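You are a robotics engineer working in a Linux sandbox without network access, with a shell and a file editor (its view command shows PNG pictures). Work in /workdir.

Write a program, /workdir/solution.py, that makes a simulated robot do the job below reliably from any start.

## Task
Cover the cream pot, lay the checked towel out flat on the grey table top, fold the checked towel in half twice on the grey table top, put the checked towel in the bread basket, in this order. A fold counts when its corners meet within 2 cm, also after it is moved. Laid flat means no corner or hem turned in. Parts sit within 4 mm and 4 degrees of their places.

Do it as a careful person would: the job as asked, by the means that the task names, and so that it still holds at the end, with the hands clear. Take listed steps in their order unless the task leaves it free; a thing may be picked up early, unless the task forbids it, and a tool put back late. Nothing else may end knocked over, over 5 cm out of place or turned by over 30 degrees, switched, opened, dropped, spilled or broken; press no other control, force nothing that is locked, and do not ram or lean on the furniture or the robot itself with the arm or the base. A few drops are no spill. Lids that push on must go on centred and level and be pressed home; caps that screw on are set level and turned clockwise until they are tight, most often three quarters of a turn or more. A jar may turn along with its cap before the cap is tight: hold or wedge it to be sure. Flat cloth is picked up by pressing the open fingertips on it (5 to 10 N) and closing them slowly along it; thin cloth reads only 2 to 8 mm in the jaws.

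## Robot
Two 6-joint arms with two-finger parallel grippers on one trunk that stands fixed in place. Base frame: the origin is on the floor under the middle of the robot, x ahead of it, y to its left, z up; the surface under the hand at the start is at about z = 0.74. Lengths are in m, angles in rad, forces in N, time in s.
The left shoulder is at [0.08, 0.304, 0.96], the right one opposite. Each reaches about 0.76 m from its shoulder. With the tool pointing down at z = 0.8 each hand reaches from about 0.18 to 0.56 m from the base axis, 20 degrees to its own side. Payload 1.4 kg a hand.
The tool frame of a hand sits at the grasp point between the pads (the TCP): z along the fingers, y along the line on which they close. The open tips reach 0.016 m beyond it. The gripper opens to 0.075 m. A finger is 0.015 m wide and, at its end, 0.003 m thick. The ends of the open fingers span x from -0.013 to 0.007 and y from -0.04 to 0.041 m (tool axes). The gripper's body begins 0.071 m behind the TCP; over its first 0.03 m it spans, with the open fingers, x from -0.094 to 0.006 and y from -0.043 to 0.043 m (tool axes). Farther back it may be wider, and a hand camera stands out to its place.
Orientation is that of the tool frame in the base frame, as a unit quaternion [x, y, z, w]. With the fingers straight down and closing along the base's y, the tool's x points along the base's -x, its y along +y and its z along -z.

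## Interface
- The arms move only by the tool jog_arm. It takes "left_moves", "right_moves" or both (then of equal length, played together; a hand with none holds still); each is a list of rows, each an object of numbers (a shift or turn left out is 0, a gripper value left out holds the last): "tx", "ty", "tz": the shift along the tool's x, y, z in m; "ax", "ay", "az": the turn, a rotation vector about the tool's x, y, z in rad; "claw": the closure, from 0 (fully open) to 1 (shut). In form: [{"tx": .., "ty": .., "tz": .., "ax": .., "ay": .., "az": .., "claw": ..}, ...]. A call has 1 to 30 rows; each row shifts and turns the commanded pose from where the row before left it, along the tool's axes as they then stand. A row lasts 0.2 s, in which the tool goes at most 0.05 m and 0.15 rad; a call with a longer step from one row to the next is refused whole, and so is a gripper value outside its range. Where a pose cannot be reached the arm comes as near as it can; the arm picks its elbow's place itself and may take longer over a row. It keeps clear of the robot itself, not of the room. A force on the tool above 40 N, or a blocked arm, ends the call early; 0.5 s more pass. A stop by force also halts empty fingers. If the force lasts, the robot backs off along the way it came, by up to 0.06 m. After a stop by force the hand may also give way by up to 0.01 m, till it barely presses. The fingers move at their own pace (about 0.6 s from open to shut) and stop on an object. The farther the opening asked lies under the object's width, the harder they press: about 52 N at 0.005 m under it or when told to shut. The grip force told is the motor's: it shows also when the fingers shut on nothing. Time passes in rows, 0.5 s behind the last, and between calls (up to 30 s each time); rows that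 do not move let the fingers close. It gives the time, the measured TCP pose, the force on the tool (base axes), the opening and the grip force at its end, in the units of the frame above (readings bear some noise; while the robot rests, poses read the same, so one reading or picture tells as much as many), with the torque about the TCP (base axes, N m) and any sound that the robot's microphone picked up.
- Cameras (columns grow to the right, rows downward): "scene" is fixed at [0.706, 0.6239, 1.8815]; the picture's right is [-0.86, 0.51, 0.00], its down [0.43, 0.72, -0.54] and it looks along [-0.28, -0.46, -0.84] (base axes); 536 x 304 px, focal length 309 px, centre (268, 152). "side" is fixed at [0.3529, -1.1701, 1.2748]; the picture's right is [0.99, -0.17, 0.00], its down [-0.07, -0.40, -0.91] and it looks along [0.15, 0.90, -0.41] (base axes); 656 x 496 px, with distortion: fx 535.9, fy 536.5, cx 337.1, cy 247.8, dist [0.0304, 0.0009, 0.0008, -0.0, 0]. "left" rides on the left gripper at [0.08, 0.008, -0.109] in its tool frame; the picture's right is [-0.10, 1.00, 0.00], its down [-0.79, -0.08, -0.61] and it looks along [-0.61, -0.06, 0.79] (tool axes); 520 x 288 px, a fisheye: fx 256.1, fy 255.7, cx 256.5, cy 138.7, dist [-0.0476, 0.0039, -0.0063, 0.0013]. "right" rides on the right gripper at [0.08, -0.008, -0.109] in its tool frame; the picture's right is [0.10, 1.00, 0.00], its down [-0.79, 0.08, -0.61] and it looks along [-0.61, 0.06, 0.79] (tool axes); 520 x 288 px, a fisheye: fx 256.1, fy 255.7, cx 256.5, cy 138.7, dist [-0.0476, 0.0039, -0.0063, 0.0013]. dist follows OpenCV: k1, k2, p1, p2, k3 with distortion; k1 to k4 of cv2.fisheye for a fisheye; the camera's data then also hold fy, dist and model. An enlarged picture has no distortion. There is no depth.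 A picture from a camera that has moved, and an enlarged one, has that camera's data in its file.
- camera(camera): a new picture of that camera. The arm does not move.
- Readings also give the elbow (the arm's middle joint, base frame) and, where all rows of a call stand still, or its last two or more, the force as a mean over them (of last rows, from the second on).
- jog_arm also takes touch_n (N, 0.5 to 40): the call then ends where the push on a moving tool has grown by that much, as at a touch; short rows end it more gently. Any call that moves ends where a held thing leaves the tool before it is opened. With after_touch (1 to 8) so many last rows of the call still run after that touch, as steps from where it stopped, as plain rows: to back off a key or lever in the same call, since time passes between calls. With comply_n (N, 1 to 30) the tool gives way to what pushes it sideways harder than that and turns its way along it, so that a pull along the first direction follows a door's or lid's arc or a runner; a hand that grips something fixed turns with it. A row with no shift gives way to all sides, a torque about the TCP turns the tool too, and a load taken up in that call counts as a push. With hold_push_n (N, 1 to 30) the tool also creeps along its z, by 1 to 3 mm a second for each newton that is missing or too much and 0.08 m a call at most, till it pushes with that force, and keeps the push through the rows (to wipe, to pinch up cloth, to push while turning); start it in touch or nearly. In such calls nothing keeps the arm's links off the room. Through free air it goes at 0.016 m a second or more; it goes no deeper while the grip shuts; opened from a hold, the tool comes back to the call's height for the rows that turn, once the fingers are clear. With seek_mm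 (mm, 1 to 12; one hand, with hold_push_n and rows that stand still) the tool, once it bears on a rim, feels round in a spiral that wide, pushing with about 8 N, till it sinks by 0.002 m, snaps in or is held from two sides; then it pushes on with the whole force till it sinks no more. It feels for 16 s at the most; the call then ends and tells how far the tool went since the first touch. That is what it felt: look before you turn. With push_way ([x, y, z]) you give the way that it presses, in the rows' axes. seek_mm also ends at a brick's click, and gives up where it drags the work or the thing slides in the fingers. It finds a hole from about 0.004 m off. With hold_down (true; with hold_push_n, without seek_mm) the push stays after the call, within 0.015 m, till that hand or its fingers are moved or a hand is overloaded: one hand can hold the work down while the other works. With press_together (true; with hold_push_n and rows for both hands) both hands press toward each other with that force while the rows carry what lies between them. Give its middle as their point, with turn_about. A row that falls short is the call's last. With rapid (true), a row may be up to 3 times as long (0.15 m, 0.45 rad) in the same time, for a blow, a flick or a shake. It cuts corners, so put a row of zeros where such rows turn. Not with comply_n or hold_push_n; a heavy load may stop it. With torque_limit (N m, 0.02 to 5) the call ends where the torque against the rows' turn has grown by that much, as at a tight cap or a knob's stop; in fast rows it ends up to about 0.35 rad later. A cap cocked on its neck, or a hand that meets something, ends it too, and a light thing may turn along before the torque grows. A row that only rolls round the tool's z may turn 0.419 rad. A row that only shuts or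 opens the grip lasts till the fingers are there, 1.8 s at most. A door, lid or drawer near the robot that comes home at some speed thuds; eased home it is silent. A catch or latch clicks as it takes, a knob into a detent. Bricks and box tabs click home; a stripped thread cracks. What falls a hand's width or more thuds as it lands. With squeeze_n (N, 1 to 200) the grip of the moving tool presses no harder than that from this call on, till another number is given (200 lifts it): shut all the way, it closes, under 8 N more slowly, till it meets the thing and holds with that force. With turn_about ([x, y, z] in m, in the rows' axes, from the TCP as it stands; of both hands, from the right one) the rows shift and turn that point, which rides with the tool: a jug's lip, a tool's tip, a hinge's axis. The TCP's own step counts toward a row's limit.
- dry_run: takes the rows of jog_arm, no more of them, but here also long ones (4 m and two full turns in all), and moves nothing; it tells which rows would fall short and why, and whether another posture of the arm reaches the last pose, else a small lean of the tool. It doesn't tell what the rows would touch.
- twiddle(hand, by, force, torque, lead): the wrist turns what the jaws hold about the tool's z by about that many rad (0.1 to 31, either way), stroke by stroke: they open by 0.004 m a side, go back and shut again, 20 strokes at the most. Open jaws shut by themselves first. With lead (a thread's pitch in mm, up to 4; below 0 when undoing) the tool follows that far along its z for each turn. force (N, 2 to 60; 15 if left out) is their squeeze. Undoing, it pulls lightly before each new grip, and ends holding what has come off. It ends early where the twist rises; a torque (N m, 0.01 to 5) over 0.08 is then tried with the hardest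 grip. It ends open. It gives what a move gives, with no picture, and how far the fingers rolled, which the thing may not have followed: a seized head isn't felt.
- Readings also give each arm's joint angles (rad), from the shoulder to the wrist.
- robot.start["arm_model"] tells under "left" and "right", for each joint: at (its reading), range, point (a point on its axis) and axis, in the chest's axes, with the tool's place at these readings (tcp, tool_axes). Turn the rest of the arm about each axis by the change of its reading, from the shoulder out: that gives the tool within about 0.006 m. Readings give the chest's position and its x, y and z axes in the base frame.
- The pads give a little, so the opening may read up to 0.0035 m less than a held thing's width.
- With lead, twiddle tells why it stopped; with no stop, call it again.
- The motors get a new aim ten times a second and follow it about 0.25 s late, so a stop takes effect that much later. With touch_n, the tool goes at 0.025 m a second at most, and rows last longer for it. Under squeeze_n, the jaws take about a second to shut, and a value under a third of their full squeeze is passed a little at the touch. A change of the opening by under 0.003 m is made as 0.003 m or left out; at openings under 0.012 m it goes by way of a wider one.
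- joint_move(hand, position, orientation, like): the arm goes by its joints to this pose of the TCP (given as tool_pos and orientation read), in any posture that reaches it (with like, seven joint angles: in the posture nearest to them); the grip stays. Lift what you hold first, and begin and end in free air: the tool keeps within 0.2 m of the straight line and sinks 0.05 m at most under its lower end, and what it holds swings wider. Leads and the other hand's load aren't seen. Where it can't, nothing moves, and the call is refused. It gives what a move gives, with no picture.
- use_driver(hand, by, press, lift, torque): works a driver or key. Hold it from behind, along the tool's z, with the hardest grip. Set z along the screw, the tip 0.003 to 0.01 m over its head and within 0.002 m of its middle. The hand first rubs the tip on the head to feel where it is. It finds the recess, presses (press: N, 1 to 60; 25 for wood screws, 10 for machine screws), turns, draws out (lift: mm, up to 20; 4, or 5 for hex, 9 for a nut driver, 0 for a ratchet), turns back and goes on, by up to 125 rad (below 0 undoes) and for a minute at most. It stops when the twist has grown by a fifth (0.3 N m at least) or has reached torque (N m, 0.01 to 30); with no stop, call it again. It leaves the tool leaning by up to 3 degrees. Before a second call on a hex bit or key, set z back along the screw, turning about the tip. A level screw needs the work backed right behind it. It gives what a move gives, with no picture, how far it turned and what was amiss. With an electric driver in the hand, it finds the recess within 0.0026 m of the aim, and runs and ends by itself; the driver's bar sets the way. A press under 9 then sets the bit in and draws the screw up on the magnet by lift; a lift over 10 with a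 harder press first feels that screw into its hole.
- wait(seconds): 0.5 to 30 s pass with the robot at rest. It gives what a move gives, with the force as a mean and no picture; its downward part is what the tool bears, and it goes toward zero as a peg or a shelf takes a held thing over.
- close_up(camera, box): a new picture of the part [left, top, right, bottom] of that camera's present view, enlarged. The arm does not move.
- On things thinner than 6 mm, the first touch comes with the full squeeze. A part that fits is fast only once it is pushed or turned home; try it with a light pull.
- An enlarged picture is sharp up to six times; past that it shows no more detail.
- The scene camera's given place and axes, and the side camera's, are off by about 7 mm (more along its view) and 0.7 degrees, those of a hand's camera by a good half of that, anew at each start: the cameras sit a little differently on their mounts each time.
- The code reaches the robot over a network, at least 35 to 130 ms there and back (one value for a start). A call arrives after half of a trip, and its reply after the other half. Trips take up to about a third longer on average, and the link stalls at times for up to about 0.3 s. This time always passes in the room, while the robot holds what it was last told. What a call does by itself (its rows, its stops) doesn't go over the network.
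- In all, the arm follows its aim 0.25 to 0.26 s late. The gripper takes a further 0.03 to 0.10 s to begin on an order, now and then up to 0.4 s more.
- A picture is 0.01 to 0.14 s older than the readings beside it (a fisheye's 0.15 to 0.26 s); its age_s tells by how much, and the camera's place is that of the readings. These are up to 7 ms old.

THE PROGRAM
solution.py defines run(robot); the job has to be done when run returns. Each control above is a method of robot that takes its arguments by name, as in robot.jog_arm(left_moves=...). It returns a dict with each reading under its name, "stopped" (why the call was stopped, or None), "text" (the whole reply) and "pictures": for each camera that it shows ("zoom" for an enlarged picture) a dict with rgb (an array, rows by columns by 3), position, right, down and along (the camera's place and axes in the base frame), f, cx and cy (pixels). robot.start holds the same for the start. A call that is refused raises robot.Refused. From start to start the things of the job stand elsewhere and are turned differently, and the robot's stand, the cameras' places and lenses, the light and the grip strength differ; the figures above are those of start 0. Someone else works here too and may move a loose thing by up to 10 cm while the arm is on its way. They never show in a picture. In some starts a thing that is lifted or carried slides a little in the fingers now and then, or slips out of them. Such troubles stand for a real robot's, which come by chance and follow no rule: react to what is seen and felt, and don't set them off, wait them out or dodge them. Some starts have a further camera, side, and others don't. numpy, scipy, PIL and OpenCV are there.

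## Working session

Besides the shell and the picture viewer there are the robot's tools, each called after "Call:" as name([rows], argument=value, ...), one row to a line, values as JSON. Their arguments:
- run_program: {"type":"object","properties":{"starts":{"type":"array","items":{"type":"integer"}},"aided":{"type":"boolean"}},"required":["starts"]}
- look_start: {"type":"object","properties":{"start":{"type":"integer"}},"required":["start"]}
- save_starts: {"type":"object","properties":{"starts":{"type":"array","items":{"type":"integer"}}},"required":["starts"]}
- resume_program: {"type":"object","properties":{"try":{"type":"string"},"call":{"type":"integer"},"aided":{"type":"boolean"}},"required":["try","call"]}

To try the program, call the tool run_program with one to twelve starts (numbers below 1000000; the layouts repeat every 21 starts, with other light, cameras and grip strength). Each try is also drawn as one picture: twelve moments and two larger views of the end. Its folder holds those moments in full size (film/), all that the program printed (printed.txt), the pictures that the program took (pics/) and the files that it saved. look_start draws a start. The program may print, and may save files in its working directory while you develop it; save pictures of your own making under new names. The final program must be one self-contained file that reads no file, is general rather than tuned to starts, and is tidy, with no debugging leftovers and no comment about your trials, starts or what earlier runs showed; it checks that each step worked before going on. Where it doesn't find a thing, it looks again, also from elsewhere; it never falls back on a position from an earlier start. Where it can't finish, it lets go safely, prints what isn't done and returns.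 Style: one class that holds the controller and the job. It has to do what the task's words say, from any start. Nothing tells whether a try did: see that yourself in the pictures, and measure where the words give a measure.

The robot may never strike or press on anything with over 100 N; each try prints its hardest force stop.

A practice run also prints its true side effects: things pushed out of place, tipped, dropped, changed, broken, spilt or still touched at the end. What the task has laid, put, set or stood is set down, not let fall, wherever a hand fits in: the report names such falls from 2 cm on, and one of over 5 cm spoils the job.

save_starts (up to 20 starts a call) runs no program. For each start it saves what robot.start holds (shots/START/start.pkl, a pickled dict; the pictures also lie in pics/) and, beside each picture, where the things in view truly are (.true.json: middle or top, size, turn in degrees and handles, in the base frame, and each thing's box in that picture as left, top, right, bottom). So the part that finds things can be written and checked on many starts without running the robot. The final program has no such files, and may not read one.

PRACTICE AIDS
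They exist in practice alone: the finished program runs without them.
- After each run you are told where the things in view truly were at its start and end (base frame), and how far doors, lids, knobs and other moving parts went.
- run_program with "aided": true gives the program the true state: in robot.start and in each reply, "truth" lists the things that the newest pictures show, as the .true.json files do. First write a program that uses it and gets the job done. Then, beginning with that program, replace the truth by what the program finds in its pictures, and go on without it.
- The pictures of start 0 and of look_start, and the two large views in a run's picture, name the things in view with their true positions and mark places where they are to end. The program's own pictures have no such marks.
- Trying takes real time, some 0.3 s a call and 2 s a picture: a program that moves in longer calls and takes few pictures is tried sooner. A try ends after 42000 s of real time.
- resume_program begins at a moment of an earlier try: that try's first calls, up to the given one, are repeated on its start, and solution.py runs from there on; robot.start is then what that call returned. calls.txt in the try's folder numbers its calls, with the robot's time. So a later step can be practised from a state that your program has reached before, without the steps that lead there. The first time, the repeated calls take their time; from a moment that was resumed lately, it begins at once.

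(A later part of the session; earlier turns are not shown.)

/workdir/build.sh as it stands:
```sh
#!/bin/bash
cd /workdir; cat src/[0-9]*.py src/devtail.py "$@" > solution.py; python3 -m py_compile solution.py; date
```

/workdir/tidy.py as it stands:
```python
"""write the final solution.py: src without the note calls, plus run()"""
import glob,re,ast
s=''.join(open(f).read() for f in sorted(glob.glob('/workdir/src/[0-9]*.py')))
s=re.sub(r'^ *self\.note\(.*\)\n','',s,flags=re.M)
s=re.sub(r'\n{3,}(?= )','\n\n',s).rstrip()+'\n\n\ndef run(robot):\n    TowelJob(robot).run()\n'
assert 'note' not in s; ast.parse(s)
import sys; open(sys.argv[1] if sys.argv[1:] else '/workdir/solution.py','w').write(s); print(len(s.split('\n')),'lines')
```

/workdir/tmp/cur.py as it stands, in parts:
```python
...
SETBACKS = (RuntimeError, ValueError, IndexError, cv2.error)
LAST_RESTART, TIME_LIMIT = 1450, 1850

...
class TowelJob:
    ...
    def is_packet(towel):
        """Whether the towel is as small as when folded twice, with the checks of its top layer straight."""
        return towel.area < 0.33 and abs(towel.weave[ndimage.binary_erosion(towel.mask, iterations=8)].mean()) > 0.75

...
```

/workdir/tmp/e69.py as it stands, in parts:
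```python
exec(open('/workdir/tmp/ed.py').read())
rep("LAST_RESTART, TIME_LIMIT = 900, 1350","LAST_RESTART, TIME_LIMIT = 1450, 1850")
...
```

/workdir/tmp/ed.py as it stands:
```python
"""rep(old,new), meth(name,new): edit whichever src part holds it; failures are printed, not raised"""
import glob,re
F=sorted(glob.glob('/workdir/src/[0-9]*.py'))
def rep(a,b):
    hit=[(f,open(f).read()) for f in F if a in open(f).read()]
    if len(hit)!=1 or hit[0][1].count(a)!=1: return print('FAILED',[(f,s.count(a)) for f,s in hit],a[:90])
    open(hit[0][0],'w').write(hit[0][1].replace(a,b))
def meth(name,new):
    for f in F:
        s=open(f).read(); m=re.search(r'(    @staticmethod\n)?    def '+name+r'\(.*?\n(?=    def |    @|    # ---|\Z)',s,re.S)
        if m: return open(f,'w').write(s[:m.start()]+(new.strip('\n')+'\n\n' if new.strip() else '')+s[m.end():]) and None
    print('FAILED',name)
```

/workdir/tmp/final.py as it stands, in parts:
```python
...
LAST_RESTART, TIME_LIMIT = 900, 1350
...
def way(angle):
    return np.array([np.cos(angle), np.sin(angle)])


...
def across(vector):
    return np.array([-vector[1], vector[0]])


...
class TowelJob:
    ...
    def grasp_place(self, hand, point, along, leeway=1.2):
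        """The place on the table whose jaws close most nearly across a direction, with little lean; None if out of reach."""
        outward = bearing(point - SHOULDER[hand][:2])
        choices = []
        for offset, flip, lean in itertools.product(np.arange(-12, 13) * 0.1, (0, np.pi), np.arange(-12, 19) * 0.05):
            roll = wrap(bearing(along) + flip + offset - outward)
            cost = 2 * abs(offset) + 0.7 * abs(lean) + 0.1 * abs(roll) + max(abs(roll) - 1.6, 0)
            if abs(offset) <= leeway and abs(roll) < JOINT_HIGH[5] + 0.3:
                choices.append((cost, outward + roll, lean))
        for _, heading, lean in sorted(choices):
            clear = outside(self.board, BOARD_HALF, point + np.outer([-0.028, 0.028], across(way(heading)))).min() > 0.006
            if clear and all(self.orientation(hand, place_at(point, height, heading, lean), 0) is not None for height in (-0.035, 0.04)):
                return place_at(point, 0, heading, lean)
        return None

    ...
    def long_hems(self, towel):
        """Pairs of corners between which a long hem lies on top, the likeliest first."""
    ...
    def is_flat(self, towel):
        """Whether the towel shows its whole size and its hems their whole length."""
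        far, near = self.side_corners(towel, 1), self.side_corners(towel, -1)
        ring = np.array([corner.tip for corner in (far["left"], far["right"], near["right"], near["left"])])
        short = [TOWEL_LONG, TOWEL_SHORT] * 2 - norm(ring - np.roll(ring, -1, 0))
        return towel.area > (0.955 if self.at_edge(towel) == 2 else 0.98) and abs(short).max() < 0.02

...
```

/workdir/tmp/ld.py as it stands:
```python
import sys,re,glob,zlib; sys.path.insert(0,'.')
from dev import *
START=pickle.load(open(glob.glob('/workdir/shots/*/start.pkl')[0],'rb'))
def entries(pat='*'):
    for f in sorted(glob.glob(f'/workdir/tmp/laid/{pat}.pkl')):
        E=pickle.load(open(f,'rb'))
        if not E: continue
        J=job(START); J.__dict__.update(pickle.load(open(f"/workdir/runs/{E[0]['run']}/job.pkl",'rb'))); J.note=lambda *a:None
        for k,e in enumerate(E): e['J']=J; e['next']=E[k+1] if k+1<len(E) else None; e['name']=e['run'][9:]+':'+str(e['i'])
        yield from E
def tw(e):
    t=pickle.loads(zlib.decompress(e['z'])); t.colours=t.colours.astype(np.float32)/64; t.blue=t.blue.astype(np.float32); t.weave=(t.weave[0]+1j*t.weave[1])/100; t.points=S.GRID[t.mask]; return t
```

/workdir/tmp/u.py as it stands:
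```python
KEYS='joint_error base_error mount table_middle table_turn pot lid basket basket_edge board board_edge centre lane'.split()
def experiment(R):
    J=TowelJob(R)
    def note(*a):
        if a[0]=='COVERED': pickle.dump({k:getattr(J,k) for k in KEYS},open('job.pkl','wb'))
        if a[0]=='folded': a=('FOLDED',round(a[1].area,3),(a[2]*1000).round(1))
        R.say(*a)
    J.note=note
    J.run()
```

```bash
cd /workdir && grep -B3 "TROUBLE the towel lies out of reach\|TROUBLE the towel has slipped\|TROUBLE a move fell short (out\|TROUBLE the jaws do not catch the corner" runs/06[78]*/out.txt | cut -c6-170 | grep -v " towel \[\["
```

```text
067_start148/out.txt-[236 380s 2560r] pinched {'right': 0.0025}
067_start148/out.txt-[239 386s 2614r] corner left [0.554 0.29 ] 0.81
067_start148/out.txt-[244 393s 2696r] pinched {'left': 0.0013}
067_start148/out.txt:[246 398s 2748r] TROUBLE the towel has slipped from the jaws

067_start150/out.txt-[118 178s 885r] pinched {'left': 0.0019}
067_start150/out.txt-[123 192s 1010r] shot tail
067_start150/out.txt:[124 192s 1014r] TROUBLE the towel lies out of reach

067_start155/out.txt-[100 148s 896r] pinched {'right': 0.004}
067_start155/out.txt-[105 160s 1026r] shot tail
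067_start155/out.txt:[106 160s 1029r] TROUBLE the towel lies out of reach

067_start155/out.txt-[372 575s 4102r] right [ 0.354 -0.354  0.77 ]
067_start155/out.txt-[377 584s 4141r] corner left [ 0.42  -0.242] 0
067_start155/out.txt-[382 593s 4227r] pinched {'left': 0.0018}
067_start155/out.txt:[384 600s 4284r] TROUBLE the towel has slipped from the jaws

067_start155/out.txt-[581 899s 6249r] RIDGE [0.038] [array([ 0.41 , -0.04 ,  0.748])]
067_start155/out.txt-[582 901s 6259r] shot2 gripped 0.0013 gaps [[-2, 5, 7], [8, 3, 5], [3, 456, 0], [-13, -454, 2]] at [[413, 189, 749], [410, -267, 749], [402, -27
067_start155/out.txt:[584 906s 6302r] TROUBLE the towel has slipped from the jaws

067_start160/out.txt-[367 573s 4018r] !! stopped: stopped in row 1 (right hand): the force on the tool changed by as much as was asked; the commanded pose now lies o
067_start160/out.txt-[367 573s 4018r] stretched 0.225
067_start160/out.txt-[369 577s 4055r] !! right hand out of reach, approached as far as the arm can: row 4 (row 4: the arm would meet the other arm; short by 0.088 m 
067_start160/out.txt:[369 577s 4055r] TROUBLE a move fell short (out of reach)

067_start161/out.txt-[333 565s 4277r] pinched {'left': 0.0}
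067_start161/out.txt-[335 566s 4292r] corner left [0.446 0.052] 0
067_start161/out.txt-[340 574s 4359r] pinched {'left': 0.0}
067_start161/out.txt:[340 574s 4359r] TROUBLE the jaws do not catch the corner

067_start161/out.txt-[470 822s 6483r] !! stopped: stopped in row 7 (right hand): the force on the tool changed by as much as was asked; the commanded pose now lies o
067_start161/out.txt-[470 822s 6483r] stretched 0.433
067_start161/out.txt-[470 822s 6483r] LAY 0.433 toward
067_start161/out.txt:[471 826s 6508r] TROUBLE the towel has slipped from the jaws

067_start166/out.txt-[373 580s 4147r] pinched {'left': 0.0042}
067_start166/out.txt-[378 593s 4337r] shot tail
067_start166/out.txt:[379 593s 4344r] TROUBLE the towel lies out of reach

067_start166/out.txt-[422 673s 4999r] pinched {'right': 0.0068}
067_start166/out.txt-[427 685s 5142r] shot tail
067_start166/out.txt:[428 685s 5147r] TROUBLE the towel lies out of reach

067_start166/out.txt-[471 763s 5766r] pinched {'left': 0.0042}
067_start166/out.txt-[476 775s 5901r] shot tail
067_start166/out.txt:[477 775s 5908r] TROUBLE the towel lies out of reach

068_start168/out.txt-[357 650s 5752r] corner left [0.314 0.28 ] 0
068_start168/out.txt-[362 663s 5965r] pinched {'left': 0.0027}
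068_start168/out.txt-[363 665s 5996r] !! right hand out of reach, approached as far as the arm can: row 6 (row 6: joint 4 at its end (1 is at the shoulder); short by
068_start168/out.txt:[363 665s 5996r] TROUBLE a move fell short (out of reach)

068_start176/out.txt-[147 252s 1717r] corner right [0.326 0.036] -0.15
068_start176/out.txt-[152 260s 1813r] pinched {'right': 0.0074}
068_start176/out.txt-[154 268s 1925r] !! stopped: stopped in row 8 (right hand): the held thing left the tool; the commanded pose is now the measured one
068_start176/out.txt:[154 268s 1925r] TROUBLE the towel has slipped from the jaws

068_start180/out.txt-[145 223s 1465r] pinched {'right': 0.0012}
068_start180/out.txt-[148 229s 1515r] corner left [0.498 0.474] 0.7
068_start180/out.txt-[153 237s 1623r] pinched {'left': 0.0021}
068_start180/out.txt:[155 241s 1689r] TROUBLE the towel has slipped from the jaws

068_start182/out.txt-[90 122s 600r] setting left
068_start182/out.txt-[95 131s 630r] corner right [0.444 0.11 ] 0
068_start182/out.txt-[101 139s 663r] pinched {'right': 0.0012}
068_start182/out.txt:[104 150s 720r] TROUBLE the towel has slipped from the jaws

068_start183/out.txt-[298 477s 3885r] FOLDED 0.246 [10.8 -4.8]
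068_start183/out.txt-[306 492s 3928r] basket [ 0.3   -0.403 -0.002] True
068_start183/out.txt-[311 502s 4005r] scooped 0.0
068_start183/out.txt:[311 502s 4005r] TROUBLE the towel has slipped from the jaws

068_start183/out.txt-[340 556s 4329r] shot tail
068_start183/out.txt-[342 560s 4366r] corner right [0.29  0.242] 0
068_start183/out.txt-[343 562s 4383r] !! right hand out of reach, approached as far as the arm can: row 3 (row 3: the arm would meet the other arm; short by 0.026 m 
068_start183/out.txt:[343 562s 4383r] TROUBLE a move fell short (out of reach)

068_start183/out.txt-[741 1255s 8731r] pinched {'left': 0.0}
068_start183/out.txt-[743 1257s 8748r] corner left [0.478 0.352] 0.79
068_start183/out.txt-[748 1263s 8801r] pinched {'left': 0.0}
068_start183/out.txt:[748 1263s 8801r] TROUBLE the jaws do not catch the corner

068_start183/out.txt-[781 1310s 9052r] pinched {'left': 0.0}
068_start183/out.txt-[783 1312s 9067r] corner left [0.474 0.354] 0.79
068_start183/out.txt-[788 1319s 9124r] pinched {'left': 0.0}
068_start183/out.txt:[788 1319s 9124r] TROUBLE the jaws do not catch the corner

068_start186/out.txt-[387 682s 5007r] hanging
068_start186/out.txt-[389 686s 5038r] setting right
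068_start186/out.txt-[393 691s 5093r] shot apex
068_start186/out.txt:[393 691s 5094r] TROUBLE the towel lies out of reach

068_start186/out.txt-[791 1399s 9901r] hem [-13. -15.] [-9.67  4.89] [ 0.431  0.046  0.74  -0.04   0.     0.   ] {'left': np.float64(0.003402953029957856), 'right': 
068_start186/out.txt-[797 1406s 10044r] ridge left
068_start186/out.txt-[798 1408s 10079r] shot2 gripped 0.0
068_start186/out.txt:[798 1408s 10079r] TROUBLE the towel has slipped from the jaws
```

```bash
cd /workdir && sed -n 1,141p src/25_things.py | grep -n "" | sed -n 60,141p; grep -n "inspected\|board\|pinched {'left': 0.0}\|pinched {'right': 0.0}\|corner left\|TROUBLE" runs/068_start183/out.txt | cut -c1-140
```

```text
60:
61:    def find_basket(self, views):
62:        pose, corners, shows = self.find_wooden(views, BASKET_TOP, BASKET_HALF, self.spot(-0.05, 0), [0.25, 0.5, 0.8])
63:        self.note("basket", pose, shows)
64:        if shows:
65:            self.basket, self.basket_edge = pose, corners[:, 1].max()
66:        return shows
67:
68:    def find_board(self, views):
69:        pose, corners, shows = self.find_wooden(views, TABLE_Z + 0.006, BOARD_HALF, self.pot[:2], [0.06, 0.1, 0.45])
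70:        self.board = pose if shows else np.r_[self.pot[:2] + BOARD_HALF[1] / 2 * across(way(self.table_turn)), self.table_turn]
71:        self.board_edge = corners[:, 0].min() if shows else self.on_table(self.pot)[0] - BOARD_HALF[0]
72:        self.note("board", pose, self.board_edge, shows)
73:
74:    def agreed(self, views, masks, height, radius):
75:        """How well the views agree, for each point of the map, that a disc at some height lies within their masks."""
76:        maps = [self.mapped(view, mask, height) for view, mask in zip(views, masks)]
77:        share = sum(values * seen for values, seen in maps) / np.maximum(sum(seen for _, seen in maps), 2)
78:        return cv2.filter2D(share**2, -1, disc(radius) / disc(radius).sum())
79:
80:    def blue_things(self, views):
81:        """Rough poses of the pot and of its lid, from where all views agree on solid blue or on cream within blue."""
82:        blues = [self.blue_in(view, 0.35) for view in views]
83:        solids = [blue.astype(np.uint8) for blue in blues]
84:        for solid in solids:
85:            for contour in cv2.findContours(solid, cv2.RETR_EXTERNAL, cv2.CHAIN_APPROX_SIMPLE)[0]:
86:                cv2.fillConvexPoly(solid, cv2.convexHull(contour), 1)
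87:        low, high = (self.agreed(views, solids, height, 0.028) for height in (TABLE_Z + 0.017, POT_RIM - 0.012))
88:        cream = low * self.agreed(views, [solid & ~blue for solid, blue in zip(solids, blues)], POT_RIM - 0.008, 0.016)
89:        is_open = cream.max() > 0.15
90:        best = np.unravel_index((low * high + 3 * is_open * cream).argmax(), low.shape)
91:        pot = np.r_[GRID[best], POT_RIM, 0, 0]
92:        if high[best] < 0.15:
93:            return None, None
94:        if not is_open:
95:            return pot, pot.copy()
96:        others = [solid & ~silhouette(view, round_body(POT, pot)) for view, solid in zip(views, solids)]
97:        low = self.agreed(views, others, TABLE_Z + 0.017, 0.028) * (norm(GRID - pot[:2]) > 0.06)
98:        self.note("blue", pot[:2], GRID.reshape(-1, 2)[low.argmax()], np.array([high[best], cream.max(), low.max()]))
99:        return pot, np.r_[GRID.reshape(-1, 2)[low.argmax()], TABLE_Z + 0.013, 0, 0] if low.max() > 0.3 else None
100:
101:    def fit_round(self, views, shape, guess, tilting, rising=0.01, cover=None):
102:        """Fit a round blue thing to its outlines. Returns its pose and the share of the outlines that fits.
103:
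104:        The first ring shows badly, so an outline counts only where another ring is outermost.
105:        tilting and rising tell how unsure the guess is; cover holds the points of a thing in front.
106:        """
107:        ways = way(np.linspace(0, 2 * np.pi, 48, endpoint=False))
108:        spread = np.r_[0.02, 0.02, rising, tilting, tilting, [0.002 * (len(views) > 1)] * 3 * len(views)]
109:        scales = [view["f"] / norm(view["position"] - guess[:3]) for view in views]
110:        covers = [self.hidden(view) > 0 if cover is None else ndimage.binary_dilation(silhouette(view, cover), iterations=6) for view in views]
111:        masks = []
112:        for view, covered in zip(views, covers):
113:            patches = ndimage.label(ndimage.binary_opening(self.blue_in(view, 0.27) & ~covered, iterations=2))[0]
114:            inside = patches[silhouette(view, round_body(shape, guess))]
115:            masks.append((patches > 0) & np.isin(patches, np.flatnonzero(np.bincount(inside) > 0.03 * len(inside))))
116:
117:        def bodies(errors):
118:            return round_body(shape, guess + (errors * spread)[:5]) + (errors * spread)[5:].reshape(-1, 1, 1, 3)
119:
120:        def misses(errors):
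121:            return np.concatenate([((project(view, body) @ ways).max((0, 1)) - bound)[usable] / scale
122:                                   for view, body, scale, (bound, usable) in zip(views, bodies(errors), scales, bounds)])
123:
124:        def cost(errors, margin):
125:            miss = misses(errors)
126:            return np.r_[np.sign(miss) * np.sqrt(np.log1p((6 * miss / margin)**2)), errors]
127:
128:        errors = np.zeros(len(spread))
129:        for margin in (0.015, 0.012, 0.008, 0.005, 0.003):
130:            bounds = []
131:            for view, mask, covered, body, scale in zip(views, masks, covers, bodies(errors), scales):
132:                blot = np.argwhere(mask & (ndimage.distance_transform_edt(~silhouette(view, body)) < margin * scale))[:, ::-1]
133:                if len(blot) < 100:
134:                    return guess, 0.0
135:                pixels = project(view, body).reshape(-1, 2)
136:                outermost = (pixels @ ways).argmax(0)
137:                in_sight = ndimage.map_coordinates(ndimage.binary_erosion(~covered, iterations=3), pixels[outermost].T[::-1], order=0)
138:                bounds.append(((blot @ ways).max(0) + 0.5, in_sight & (outermost >= body.shape[1])))
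139:            errors = least_squares(cost, errors, args=(margin,), max_nfev=15).x
140:        return guess + (errors * spread)[:5], (abs(misses(errors)) < 0.0012).sum() / max(len(misses(errors)), 14 * len(views))
141:
5:[25 20s 123r] board [ 0.532  0.23  -0.006] 0.0042607213809042945 True
7:[32 44s 178r] inspected [0.53  0.183 0.81  0.    0.   ] [ 0.491  0.336  0.763 -0.218 -0.058] 0.9 0.99
22:[65 81s 299r] inspected [0.527 0.182 0.809 0.    0.   ] [ 0.532  0.182  0.81  -0.021 -0.039] 1 1.0
33:[103 157s 898r] corner left [0.38  0.084] 0.84
40:[119 192s 1285r] corner left [0.248 0.24 ] 0.69
50:[139 228s 1661r] corner left [0.418 0.336] 0.64
63:[175 291s 2481r] corner left [0.414 0.372] 0.83
110:[311 502s 4005r] TROUBLE the towel has slipped from the jaws
111:[320 516s 4073r] inspected [0.527 0.182 0.809 0.    0.   ] [ 0.532  0.182  0.811 -0.009 -0.057] 1 1.0
116:[330 534s 4121r] corner left [0.448 0.306] 0.47
121:[343 562s 4383r] TROUBLE a move fell short (out of reach)
132:[390 660s 5240r] corner left [0.318 0.018] 0.49
139:[406 694s 5657r] corner left [0.434 0.418] -0.79
155:[448 766s 6266r] corner left [0.416 0.376] 0.81
176:[502 856s 6726r] corner left [0.464 0.368] 0.81
197:[554 943s 7165r] corner left [0.474 0.354] 0.68
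208:[583 994s 7418r] corner left [0.464 0.386] 0.76
221:[618 1054s 7707r] corner left [0.406 0.376] 0.76
232:[647 1103s 7948r] corner left [0.432 0.36 ] 0.61
243:[676 1154s 8221r] corner left [0.466 0.38 ] 0.63
264:[728 1238s 8613r] corner left [0.478 0.35 ] 0.52
265:[734 1246s 8667r] pinched {'left': 0.0}
266:[736 1248s 8678r] corner left [0.478 0.352] 0.6
267:[741 1255s 8731r] pinched {'left': 0.0}
268:[743 1257s 8748r] corner left [0.478 0.352] 0.79
269:[748 1263s 8801r] pinched {'left': 0.0}
270:[748 1263s 8801r] TROUBLE the jaws do not catch the corner
276:[769 1295s 8926r] corner left [0.476 0.354] 0.74
277:[774 1302s 8977r] pinched {'left': 0.0}
278:[776 1304s 8993r] corner left [0.474 0.354] 0.74
279:[781 1310s 9052r] pinched {'left': 0.0}
280:[783 1312s 9067r] corner left [0.474 0.354] 0.79
281:[788 1319s 9124r] pinched {'left': 0.0}
282:[788 1319s 9124r] TROUBLE the jaws do not catch the corner
292:[831 1403s 9670r] corner left [ 0.432 -0.03 ] -0.92
299:[848 1444s 10392r] corner left [0.326 0.35 ] 0.05
```

```bash
cd /workdir && python3 - <<'EOF'
exec(open('/workdir/tmp/ed.py').read())
rep("across(way(heading)))).min() > 0.006","across(way(heading)))).min() > 0.011")
rep("LAST_RESTART, TIME_LIMIT = 1450, 1850","LAST_RESTART, TIME_LIMIT = 1350, 1720")
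EOF
cat > tmp/mock3.py <<'EOF'
import sys; sys.path.insert(0,'tmp')
from ld import *
n=0; lost=0; flats=0; packs=[]
for e in entries('068*'):
    J=e['J']; t=tw(e); n+=1
    try:
        f=J.is_flat(t); flats+=f; hems=J.long_hems(t) if t.area>.6 else []
        if t.area>.6 and not hems and not f: lost+=1; print('no hem',e['name'],round(t.area,2))
        if J.is_packet(t): packs.append(e['name'])
    except Exception as x: print(e['name'],repr(x))
print(n,flats,lost,packs)
EOF
OMP_NUM_THREADS=1 timeout 200 python3 tmp/mock3.py 2>&1 | tail; rm -rf src_069; cp -r src src_069; python3 tidy.py tmp/final.py; python3 -m pyflakes tmp/final.py 2>&1 | head; ./build.sh tmp/u.py
```

```text
143 14 0 ['183:327']
1639 lines
python3.13: No module named pyflakes
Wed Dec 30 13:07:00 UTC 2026
```

```bash
cd /workdir && cat > tmp/mock4.py <<'EOF'
import sys; sys.path.insert(0,'tmp')
from ld import *
from scipy import ndimage
for e in entries('06[78]*'):
    t=tw(e)
    if t.area<.34: print(e['name'],round(t.area,2),round(abs(t.weave[ndimage.binary_erosion(t.mask,iterations=8)].mean()),2),[round(c.likeness,1) for c in t.corners],t.points.mean(0).round(2))
EOF
OMP_NUM_THREADS=1 timeout 200 python3 tmp/mock4.py 2>&1 | sed 's/np.float64//g' | tail -50; grep -n -A9 "do not meet\|neatly" runs/068_start{168,185,186}/out.txt | cut -c14-150
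```

```text
150:140 0.29 0.39 [(-0.9), (0.2), (-1.8), (-0.2), (-1.4), (-1.9), (0.5), (0.7), (-0.5)] [0.28 0.36]
153:73 0.23 0.15 [(-0.5), (-0.3), (-1.2), (-1.1)] [0.42 0.27]
153:598 0.27 0.81 [(0.4), (0.6), (-0.1), (0.5)] [0.42 0.19]
155:74 0.21 0.16 [(-0.1), (-0.0), (-0.6), (-0.9), (-1.2), (-1.4)] [0.38 0.04]
155:122 0.16 0.18 [(-0.9), (-0.4), (-0.3)] [ 0.42 -0.36]
155:394 0.21 0.26 [(-0.4), (-0.8), (-1.3), (0.4), (-1.0), (-0.3)] [0.36 0.07]
155:600 0.16 0.21 [(0.2), (-0.2), (-0.7)] [ 0.38 -0.33]
156:76 0.21 0.07 [(0.1), (-0.8), (-0.1), (-0.4), (-1.0), (-1.1), (-0.3)] [0.41 0.27]
156:178 0.32 0.18 [(0.0), (-0.6), (-0.1), (0.8)] [0.34 0.18]
156:231 0.32 0.58 [(-0.9), (0.8), (0.5), (0.3)] [0.32 0.13]
157:71 0.23 0.05 [(-0.8), (-0.6), (-0.9), (-1.0), (-1.0), (-0.6), (-1.1)] [0.44 0.27]
158:71 0.22 0.17 [(-1.0), (-0.3), (-0.8), (-0.9), (-0.9), (-0.9), (-0.6), (-0.5)] [0.45 0.27]
158:409 0.29 0.49 [(-0.4), (-0.1), (-0.2), (-0.9), (-0.4)] [0.51 0.06]
158:540 0.32 0.35 [(-1.0), (-0.4), (-0.0), (0.3), (-1.1), (-0.2), (-0.6)] [0.35 0.11]
160:71 0.25 0.21 [(-1.1), (-1.0), (-0.7), (-0.9), (-0.2), (-0.3), (-0.5)] [0.39 0.23]
160:342 0.26 0.84 [(0.4), (0.7), (0.4), (0.4)] [0.38 0.2 ]
160:385 0.18 0.24 [(-0.7), (-0.1), (-0.0), (-0.9)] [0.37 0.29]
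161:71 0.3 0.06 [(-1.0), (-0.5), (-0.5), (-1.3)] [0.42 0.43]
161:285 0.3 0.2 [(0.2), (-0.3), (-0.7), (-0.9)] [0.34 0.21]
161:356 0.05 0.66 [(-1.1)] [0.36 0.03]
165:69 0.24 0.18 [(-0.9), (-0.9), (-0.9), (-1.0), (-0.8), (-0.8)] [0.36 0.37]
166:71 0.22 0.08 [(-1.2), (-0.5), (-0.6), (0.1), (-0.7), (-0.4)] [0.37 0.28]
166:395 0.17 0.66 [(-0.4), (-0.9), (-0.6), (0.2), (0.5)] [0.41 0.29]
166:444 0.03 0.41 [(0.2)] [ 0.4  -0.22]
166:493 0.13 0.37 [(-0.3), (-1.2), (-1.4), (-0.3)] [0.39 0.28]
168:71 0.25 0.25 [(-0.8), (-1.1), (-0.4), (-0.9)] [0.36 0.4 ]
168:308 0.24 0.35 [(-0.1), (0.0), (-1.0), (-0.6), (-0.2)] [0.26 0.31]
169:168 0.23 0.14 [(-1.3), (-0.8), (-0.6), (-0.3), (-0.1), (-0.8)] [0.44 0.19]
169:280 0.3 0.31 [(-0.6), (-0.6), (-0.2), (-0.6), (-0.5)] [0.37 0.07]
169:399 0.22 0.58 [(-0.5), (-0.2), (-1.2)] [0.33 0.  ]
170:69 0.22 0.13 [(-1.3), (-0.9), (-0.4), (-0.8), (-0.6), (-0.5)] [0.5  0.29]
172:72 0.23 0.06 [(-0.8), (-0.4), (-0.4), (-1.5), (-0.4), (-0.8), (-0.8)] [0.39 0.08]
172:280 0.27 0.62 [(-0.6), (-0.8), (-0.2), (-1.3), (0.1), (-0.2)] [0.4  0.08]
174:72 0.24 0.18 [(-0.7), (-0.7), (-0.2), (-0.2), (-1.1), (-0.5)] [0.42 0.26]
176:69 0.22 0.17 [(0.2), (-0.1), (-0.9), (-0.3), (-1.2)] [0.38 0.04]
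176:115 0.29 0.52 [(-0.1), (-0.7), (-1.0), (-0.4), (-0.9)] [ 0.4  -0.25]
176:169 0.17 0.2 [(-0.7), (-0.7), (-0.9), (-0.3), (-1.1), (0.2)] [0.34 0.12]
180:70 0.24 0.21 [(-0.2), (-0.4), (-0.6), (0.2), (-0.3)] [0.41 0.34]
180:205 0.31 0.44 [(-0.2), (-0.2), (0.4), (-0.5)] [0.27 0.21]
180:270 0.28 0.21 [(0.1), (-1.0), (-0.7), (-0.9), (-0.9)] [0.27 0.28]
182:76 0.3 0.06 [(-0.9), (-0.2), (-0.7), (-1.1), (-0.5)] [0.42 0.43]
182:113 0.19 0.73 [(0.7)] [0.43 0.05]
183:72 0.23 0.13 [(-0.7), (-0.5), (-0.1), (-1.1)] [0.32 0.36]
183:327 0.24 0.83 [(0.5), (0.8), (0.0), (0.8)] [0.34 0.23]
183:358 0.16 0.58 [(-1.0), (-0.3), (0.6), (-0.9)] [0.3  0.31]
183:866 0.28 0.54 [(0.8), (0.1), (-0.5), (-0.5), (0.0), (-0.6)] [0.24 0.14]
185:70 0.19 0.23 [(-0.5), (-0.1), (0.2), (-1.1), (-1.0), (-0.1), (0.4), (-0.3), (-1.1), (-0.2)] [0.47 0.21]
185:285 0.29 0.53 [(-0.6), (-0.6), (-0.2), (-0.6), (-0.0), (-0.8)] [0.36 0.18]
186:73 0.24 0.17 [(-0.9), (-0.8), (-0.9), (-0.8), (-0.9), (-0.6)] [0.36 0.37]
188:73 0.27 0.04 [(-0.6), (-0.9), (-0.9), (-0.8), (-0.8), (-0.8)] [0.48 0.33]
t168/out.txt:247:[705 1243s 9560r] TROUBLE the corners of the fold do not meet
t168/out.txt:248:Not done: fold it twice, put it in the basket (the corners of the fold do not meet).
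t168/out.txt-249-[713 1254s 9583r] end

t185/out.txt:183:[508 1007s 8403r] TROUBLE the corners of the fold do not meet
t185/out.txt:184:Not done: put it in the basket (the corners of the fold do not meet).
t185/out.txt-185-[515 1015s 8418r] end

t186/out.txt:117:[323 556s 4182r] TROUBLE the corners of the fold do not meet
t186/out.txt-118-[332 568s 4215r] inspected [0.53  0.184 0.805 0.    0.   ] [ 0.533  0.183  0.807 -0.007 -0.038] 1 1.0
t186/out.txt-119-[333 572s 4222r] COVERED
t186/out.txt-120-[347 594s 4284r] laid
t186/out.txt-121-[347 594s 4284r] flat? 0.276 [0.29  0.076 0.329 0.092] [0.019 0.007 0.016 0.024] [ 0.027  0.032 -0.221 -0.211]
t186/out.txt-122-[347 594s 4284r] ROUND 0.28 [] [np.float64(0.22), np.float64(-0.91)]
t186/out.txt-123-[355 612s 4442r] pinched {'right': 0.0037}
t186/out.txt-124-[359 624s 4559r] shot tail
t186/out.txt-125-[361 626s 4581r] setting right
t186/out.txt-126-[366 635s 4618r] corner left [0.34  0.024] -1.08
```

Call:
run_program(starts=[189,190,193,194,196,198,199,200,202,205,207,208])

```text
start 189: the program ran to its end; ended at 1337 s after 779 calls; force stops 0; side effects: none; picture: runs/069_start189/film.png
truly, at the start (base frame, m): sour cream lid middle [0.564, 0.436, 0.765], turned 175.0 degrees; checked towel middle [0.34, 0.402, 0.764], its own corners [[0.261, 0.333, 0.741], [0.258, 0.469, 0.741], [0.307, 0.421, 0.779], [0.361, 0.315, 0.741]], 23% lying open; grey table top top [0.485, -0.025, 0.74], turned -90.0 degrees; basket top [0.345, -0.363, 0.745], turned -99.0 degrees; serving board middle [0.535, 0.33, 0.744], turned -90.0 degrees; sour cream pot middle [0.535, 0.28, 0.775], turned -90.0 degrees; bread basket middle [0.345, -0.363, 0.762], turned -99.0 degrees
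truly, at the end (base frame, m): sour cream lid middle [0.538, 0.28, 0.814], turned 160.0 degrees; checked towel middle [0.339, -0.374, 0.749], its own corners [[0.426, -0.484, 0.746], [0.433, -0.476, 0.755], [0.432, -0.478, 0.75], [0.43, -0.473, 0.749]], 27% lying open; grey table top top [0.485, -0.025, 0.74], turned -90.0 degrees; basket top [0.345, -0.363, 0.745], turned -99.0 degrees; bread basket middle [0.345, -0.363, 0.762], turned -99.0 degrees; sour cream pot middle [0.535, 0.28, 0.775], turned -90.0 degrees; serving board middle [0.535, 0.33, 0.744], turned -90.0 degrees; kefir jar lid middle [0.37, -0.682, 0.747], turned 90.0 degrees; kefir jar lid middle [0.452, -0.682, 0.747], turned 90.0 degrees; kefir jar lid middle [0.37, -0.76, 0.747], turned 90.0 degrees

start 190: the program ran to its end; ended at 463 s after 283 calls; force stops 0; side effects: none; picture: runs/069_start190/film.png
truly, at the start (base frame, m): sour cream lid middle [0.595, 0.196, 0.767], turned -108.0 degrees; checked towel middle [0.429, 0.197, 0.764], its own corners [[0.343, 0.135, 0.75], [0.361, 0.273, 0.742], [0.41, 0.223, 0.783], [0.452, 0.095, 0.771]], 20% lying open; grey table top top [0.585, -0.225, 0.74], turned -90.0 degrees; basket top [0.45, -0.518, 0.745], turned -104.0 degrees; sour cream pot middle [0.634, 0.08, 0.775], turned -90.0 degrees; serving board middle [0.635, 0.13, 0.744], turned -90.0 degrees
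truly, at the end (base frame, m): sour cream lid middle [0.633, 0.08, 0.814], turned -116.0 degrees; checked towel middle [0.451, -0.525, 0.748], its own corners [[0.528, -0.641, 0.746], [0.536, -0.634, 0.751], [0.538, -0.635, 0.75], [0.536, -0.635, 0.746]], 26% lying open; grey table top top [0.585, -0.225, 0.74], turned -90.0 degrees; basket top [0.45, -0.518, 0.745], turned -104.0 degrees; bread basket middle [0.45, -0.518, 0.762], turned -104.0 degrees
truly, parts that move: pink bun box left inner wall turns from 90 (shut) to 0 (open) degrees: 0 at the start, 0 to 0 on the way, 0 at the end; pink bun box left front ear turns from 90 (shut) to 0 (open) degrees: -0 at the start, -0 to -0 on the way, -0 at the end; pink bun box left outer wall turns from 90 (shut) to 0 (open) degrees: 0 at the start, 0 to 0 on the way, 0 at the end; pink bun box front wall turns from 90 (shut) to 0 (open) degrees: 0 at the start, 0 to 0 on the way, 0 at the end

start 193: the program ran to its end; ended at 1582 s after 899 calls; force stops 0; side effects: none; picture: runs/069_start193/film.png
truly, at the start (base frame, m): sour cream lid middle [0.647, 0.035, 0.764], turned -70.0 degrees; checked towel middle [0.376, 0.101, 0.765], its own corners [[0.293, 0.037, 0.741], [0.307, 0.173, 0.741], [0.348, 0.123, 0.782], [0.389, -0.002, 0.744]], 19% lying open; grey table top top [0.535, -0.375, 0.74], turned -90.0 degrees; basket top [0.401, -0.687, 0.745], turned -73.0 degrees; sour cream pot middle [0.585, -0.07, 0.775], turned -90.0 degrees; serving board middle [0.585, -0.02, 0.744], turned -90.0 degrees
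truly, at the end (base frame, m): sour cream lid middle [0.583, -0.069, 0.814], turned -80.0 degrees; checked towel middle [0.353, -0.024, 0.745], its own corners [[0.419, 0.195, 0.754], [0.423, -0.228, 0.76], [0.425, -0.239, 0.748], [0.415, 0.194, 0.745]], 44% lying open; grey table top top [0.535, -0.375, 0.74], turned -90.0 degrees; basket top [0.401, -0.687, 0.745], turned -73.0 degrees; bread basket middle [0.401, -0.687, 0.762], turned -73.0 degrees

start 194: the program ran to its end; ended at 490 s after 287 calls; force stops 0; side effects: none; picture: runs/069_start194/film.png
truly, at the start (base frame, m): sour cream lid middle [0.607, 0.198, 0.767], turned 103.0 degrees; checked towel middle [0.442, 0.264, 0.763], its own corners [[0.34, 0.231, 0.748], [0.397, 0.352, 0.741], [0.428, 0.301, 0.78], [0.428, 0.161, 0.767]], 23% lying open; grey table top top [0.585, -0.225, 0.74], turned -90.0 degrees; basket top [0.441, -0.519, 0.745], turned -89.0 degrees; sour cream pot middle [0.635, 0.08, 0.775], turned -90.0 degrees; serving board middle [0.635, 0.13, 0.744], turned -90.0 degrees
truly, at the end (base frame, m): sour cream lid middle [0.637, 0.079, 0.814], turned 93.0 degrees; checked towel middle [0.439, -0.518, 0.748], its own corners [[0.546, -0.605, 0.749], [0.549, -0.599, 0.766], [0.552, -0.6, 0.751], [0.551, -0.602, 0.75]], 26% lying open; grey table top top [0.585, -0.225, 0.74], turned -90.0 degrees; basket top [0.441, -0.519, 0.745], turned -89.0 degrees; bread basket middle [0.441, -0.519, 0.762], turned -89.0 degrees

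start 196: the program ran to its end; ended at 462 s after 287 calls; force stops 0; side effects: none; picture: runs/069_start196/film.png
truly, at the start (base frame, m): sour cream lid middle [0.681, 0.192, 0.767], turned -133.0 degrees; checked towel middle [0.442, 0.176, 0.763], its own corners [[0.347, 0.139, 0.741], [0.395, 0.269, 0.741], [0.433, 0.195, 0.793], [0.418, 0.067, 0.768]], 21% lying open; grey table top top [0.585, -0.225, 0.74], turned -90.0 degrees; basket top [0.45, -0.525, 0.745], turned -86.0 degrees; sour cream pot middle [0.635, 0.08, 0.775], turned -90.0 degrees
truly, at the end (base frame, m): sour cream lid middle [0.637, 0.081, 0.814], turned -144.0 degrees; checked towel middle [0.445, -0.535, 0.748], its own corners [[0.557, -0.62, 0.75], [0.56, -0.612, 0.749], [0.56, -0.612, 0.757], [0.551, -0.621, 0.746]], 26% lying open; grey table top top [0.585, -0.225, 0.74], turned -90.0 degrees; basket top [0.45, -0.525, 0.745], turned -86.0 degrees; bread basket middle [0.45, -0.525, 0.762], turned -86.0 degrees

start 198: the program ran to its end; ended at 1541 s after 902 calls; force stops 0; side effects: none; picture: runs/069_start198/film.png
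truly, at the start (base frame, m): sour cream lid middle [0.695, 0.303, 0.764], turned 160.0 degrees; checked towel middle [0.399, 0.267, 0.763], its own corners [[0.3, 0.239, 0.741], [0.358, 0.357, 0.741], [0.392, 0.288, 0.792], [0.379, 0.155, 0.764]], 21% lying open; grey table top top [0.585, -0.125, 0.74], turned -90.0 degrees; basket top [0.41, -0.423, 0.745], turned -93.0 degrees; sour cream pot middle [0.635, 0.18, 0.775], turned -90.0 degrees; serving board middle [0.635, 0.23, 0.744], turned -90.0 degrees
truly, at the end (base frame, m): sour cream lid middle [0.636, 0.181, 0.814], turned 146.0 degrees; checked towel middle [0.444, 0.247, 0.746], its own corners [[0.523, 0.43, 0.75], [0.389, 0.435, 0.755], [0.597, 0.184, 0.753], [0.472, 0.28, 0.742]], 41% lying open; grey table top top [0.585, -0.125, 0.74], turned -90.0 degrees; basket top [0.41, -0.423, 0.745], turned -93.0 degrees; bread basket middle [0.41, -0.423, 0.762], turned -93.0 degrees

start 199: the program ran to its end; ended at 1057 s after 613 calls; force stops 0; side effects: none; picture: runs/069_start199/film.png
truly, at the start (base frame, m): sour cream lid middle [0.6, 0.283, 0.767], turned 45.0 degrees; checked towel middle [0.43, 0.27, 0.761], its own corners [[0.332, 0.233, 0.741], [0.371, 0.376, 0.749], [0.411, 0.305, 0.776], [0.431, 0.162, 0.774]], 22% lying open; grey table top top [0.585, -0.125, 0.74], turned -90.0 degrees; basket top [0.445, -0.453, 0.745], turned -67.0 degrees
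truly, at the end (base frame, m): sour cream lid middle [0.634, 0.178, 0.814], turned 35.0 degrees; checked towel middle [0.445, -0.459, 0.749], its own corners [[0.574, -0.506, 0.748], [0.576, -0.497, 0.753], [0.58, -0.499, 0.751], [0.577, -0.501, 0.75]], 26% lying open; grey table top top [0.585, -0.125, 0.74], turned -90.0 degrees; basket top [0.445, -0.453, 0.745], turned -67.0 degrees; bread basket middle [0.445, -0.453, 0.762], turned -67.0 degrees

start 200: the program ran to its end; ended at 517 s after 319 calls; force stops 0; side effects: none; picture: runs/069_start200/film.png
truly, at the start (base frame, m): sour cream lid middle [0.622, 0.21, 0.767], turned 117.0 degrees; checked towel middle [0.44, 0.269, 0.764], its own corners [[0.354, 0.213, 0.745], [0.374, 0.349, 0.741], [0.419, 0.293, 0.789], [0.458, 0.159, 0.756]], 20% lying open; grey table top top [0.585, -0.225, 0.74], turned -90.0 degrees; basket top [0.439, -0.56, 0.745], turned -77.0 degrees; sour cream pot middle [0.635, 0.08, 0.775], turned -90.0 degrees; serving board middle [0.635, 0.13, 0.744], turned -90.0 degrees
truly, at the end (base frame, m): sour cream lid middle [0.637, 0.079, 0.814], turned 105.0 degrees; checked towel middle [0.436, -0.566, 0.748], its own corners [[0.555, -0.636, 0.746], [0.562, -0.62, 0.754], [0.564, -0.62, 0.753], [0.563, -0.629, 0.747]], 27% lying open; grey table top top [0.585, -0.225, 0.74], turned -90.0 degrees; basket top [0.439, -0.56, 0.745], turned -77.0 degrees; bread basket middle [0.439, -0.56, 0.762], turned -77.0 degrees

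start 202: the program ran to its end; ended at 1034 s after 598 calls; force stops 0; side effects: none; picture: runs/069_start202/film.png
truly, at the start (base frame, m): sour cream lid middle [0.579, 0.261, 0.767], turned -54.0 degrees; checked towel middle [0.373, 0.228, 0.761], its own corners [[0.3, 0.151, 0.741], [0.269, 0.294, 0.749], [0.339, 0.243, 0.779], [0.424, 0.129, 0.771]], 23% lying open; grey table top top [0.535, -0.175, 0.74], turned -90.0 degrees; basket top [0.391, -0.446, 0.745], turned -96.0 degrees; sour cream pot middle [0.585, 0.13, 0.775], turned -90.0 degrees; serving board middle [0.585, 0.18, 0.744], turned -90.0 degrees
truly, at the end (base frame, m): sour cream lid middle [0.587, 0.129, 0.814], turned -67.0 degrees; checked towel middle [0.384, -0.456, 0.749], its own corners [[0.475, -0.558, 0.752], [0.482, -0.553, 0.756], [0.482, -0.551, 0.754], [0.483, -0.551, 0.75]], 26% lying open; grey table top top [0.535, -0.175, 0.74], turned -90.0 degrees; basket top [0.391, -0.446, 0.745], turned -96.0 degrees; bread basket middle [0.391, -0.446, 0.762], turned -96.0 degrees

start 205: the program ran to its end; ended at 685 s after 401 calls; force stops 0; side effects: none; picture: runs/069_start205/film.png
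truly, at the start (base frame, m): sour cream lid middle [0.645, 0.432, 0.765], turned -166.0 degrees; checked towel middle [0.445, 0.362, 0.764], its own corners [[0.348, 0.319, 0.741], [0.383, 0.454, 0.741], [0.459, 0.396, 0.792], [0.467, 0.262, 0.772]], 21% lying open; grey table top top [0.585, -0.025, 0.74], turned -90.0 degrees; basket top [0.44, -0.322, 0.745], turned -110.0 degrees; sour cream pot middle [0.635, 0.28, 0.775], turned -90.0 degrees; serving board middle [0.635, 0.33, 0.744], turned -90.0 degrees; bread basket middle [0.44, -0.322, 0.762], turned -110.0 degrees
truly, at the end (base frame, m): sour cream lid middle [0.637, 0.28, 0.814], turned -175.0 degrees; checked towel middle [0.436, -0.332, 0.748], its own corners [[0.506, -0.455, 0.748], [0.508, -0.445, 0.756], [0.507, -0.45, 0.757], [0.501, -0.453, 0.746]], 27% lying open; grey table top top [0.585, -0.025, 0.74], turned -90.0 degrees; basket top [0.44, -0.322, 0.745], turned -110.0 degrees; bread basket middle [0.44, -0.322, 0.762], turned -110.0 degrees; kefir jar lid middle [0.47, -0.682, 0.747], turned 90.0 degrees; sour cream pot middle [0.635, 0.28, 0.775], turned -90.0 degrees; serving board middle [0.635, 0.33, 0.744], turned -90.0 degrees

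start 207: the program ran to its end; ended at 1466 s after 777 calls; force stops 0; side effects: none; picture: runs/069_start207/film.png
truly, at the start (base frame, m): sour cream lid middle [0.593, 0.278, 0.765], turned -79.0 degrees; checked towel middle [0.35, 0.369, 0.763], its own corners [[0.261, 0.323, 0.741], [0.286, 0.447, 0.741], [0.323, 0.396, 0.781], [0.37, 0.261, 0.751]], 22% lying open; grey table top top [0.485, -0.125, 0.74], turned -90.0 degrees; basket top [0.345, -0.514, 0.745], turned -99.0 degrees; sour cream pot middle [0.535, 0.18, 0.775], turned -90.0 degrees; serving board middle [0.535, 0.23, 0.744], turned -90.0 degrees
truly, at the end (base frame, m): sour cream lid middle [0.535, 0.181, 0.814], turned -90.0 degrees; checked towel middle [0.354, -0.524, 0.749], its own corners [[0.443, -0.627, 0.746], [0.45, -0.616, 0.764], [0.467, -0.585, 0.75], [0.464, -0.613, 0.75]], 27% lying open; grey table top top [0.485, -0.125, 0.74], turned -90.0 degrees; basket top [0.345, -0.514, 0.745], turned -99.0 degrees; bread basket middle [0.345, -0.514, 0.762], turned -99.0 degrees; serving board middle [0.534, 0.231, 0.744], turned -90.0 degrees; sour cream pot middle [0.533, 0.181, 0.775], turned -90.0 degrees

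start 208: the program ran to its end; ended at 1827 s after 924 calls; force stops 0; side effects: none; picture: runs/069_start208/film.png
truly, at the start (base frame, m): sour cream lid middle [0.643, 0.277, 0.764], turned 166.0 degrees; checked towel middle [0.368, 0.281, 0.764], its own corners [[0.287, 0.219, 0.742], [0.299, 0.348, 0.741], [0.341, 0.303, 0.793], [0.408, 0.178, 0.759]], 20% lying open; grey table top top [0.535, -0.175, 0.74], turned -90.0 degrees; basket top [0.379, -0.511, 0.745], turned -89.0 degrees; sour cream pot middle [0.585, 0.13, 0.775], turned -90.0 degrees; serving board middle [0.585, 0.18, 0.744], turned -90.0 degrees
truly, at the end (base frame, m): sour cream lid middle [0.588, 0.131, 0.814], turned 155.0 degrees; checked towel middle [0.324, 0.101, 0.747], its own corners [[0.278, 0.365, 0.766], [0.266, -0.047, 0.744], [0.393, -0.168, 0.741], [0.475, 0.297, 0.745]], 56% lying open; grey table top top [0.535, -0.175, 0.74], turned -90.0 degrees; basket top [0.379, -0.511, 0.745], turned -89.0 degrees; bread basket middle [0.379, -0.511, 0.762], turned -89.0 degrees
```

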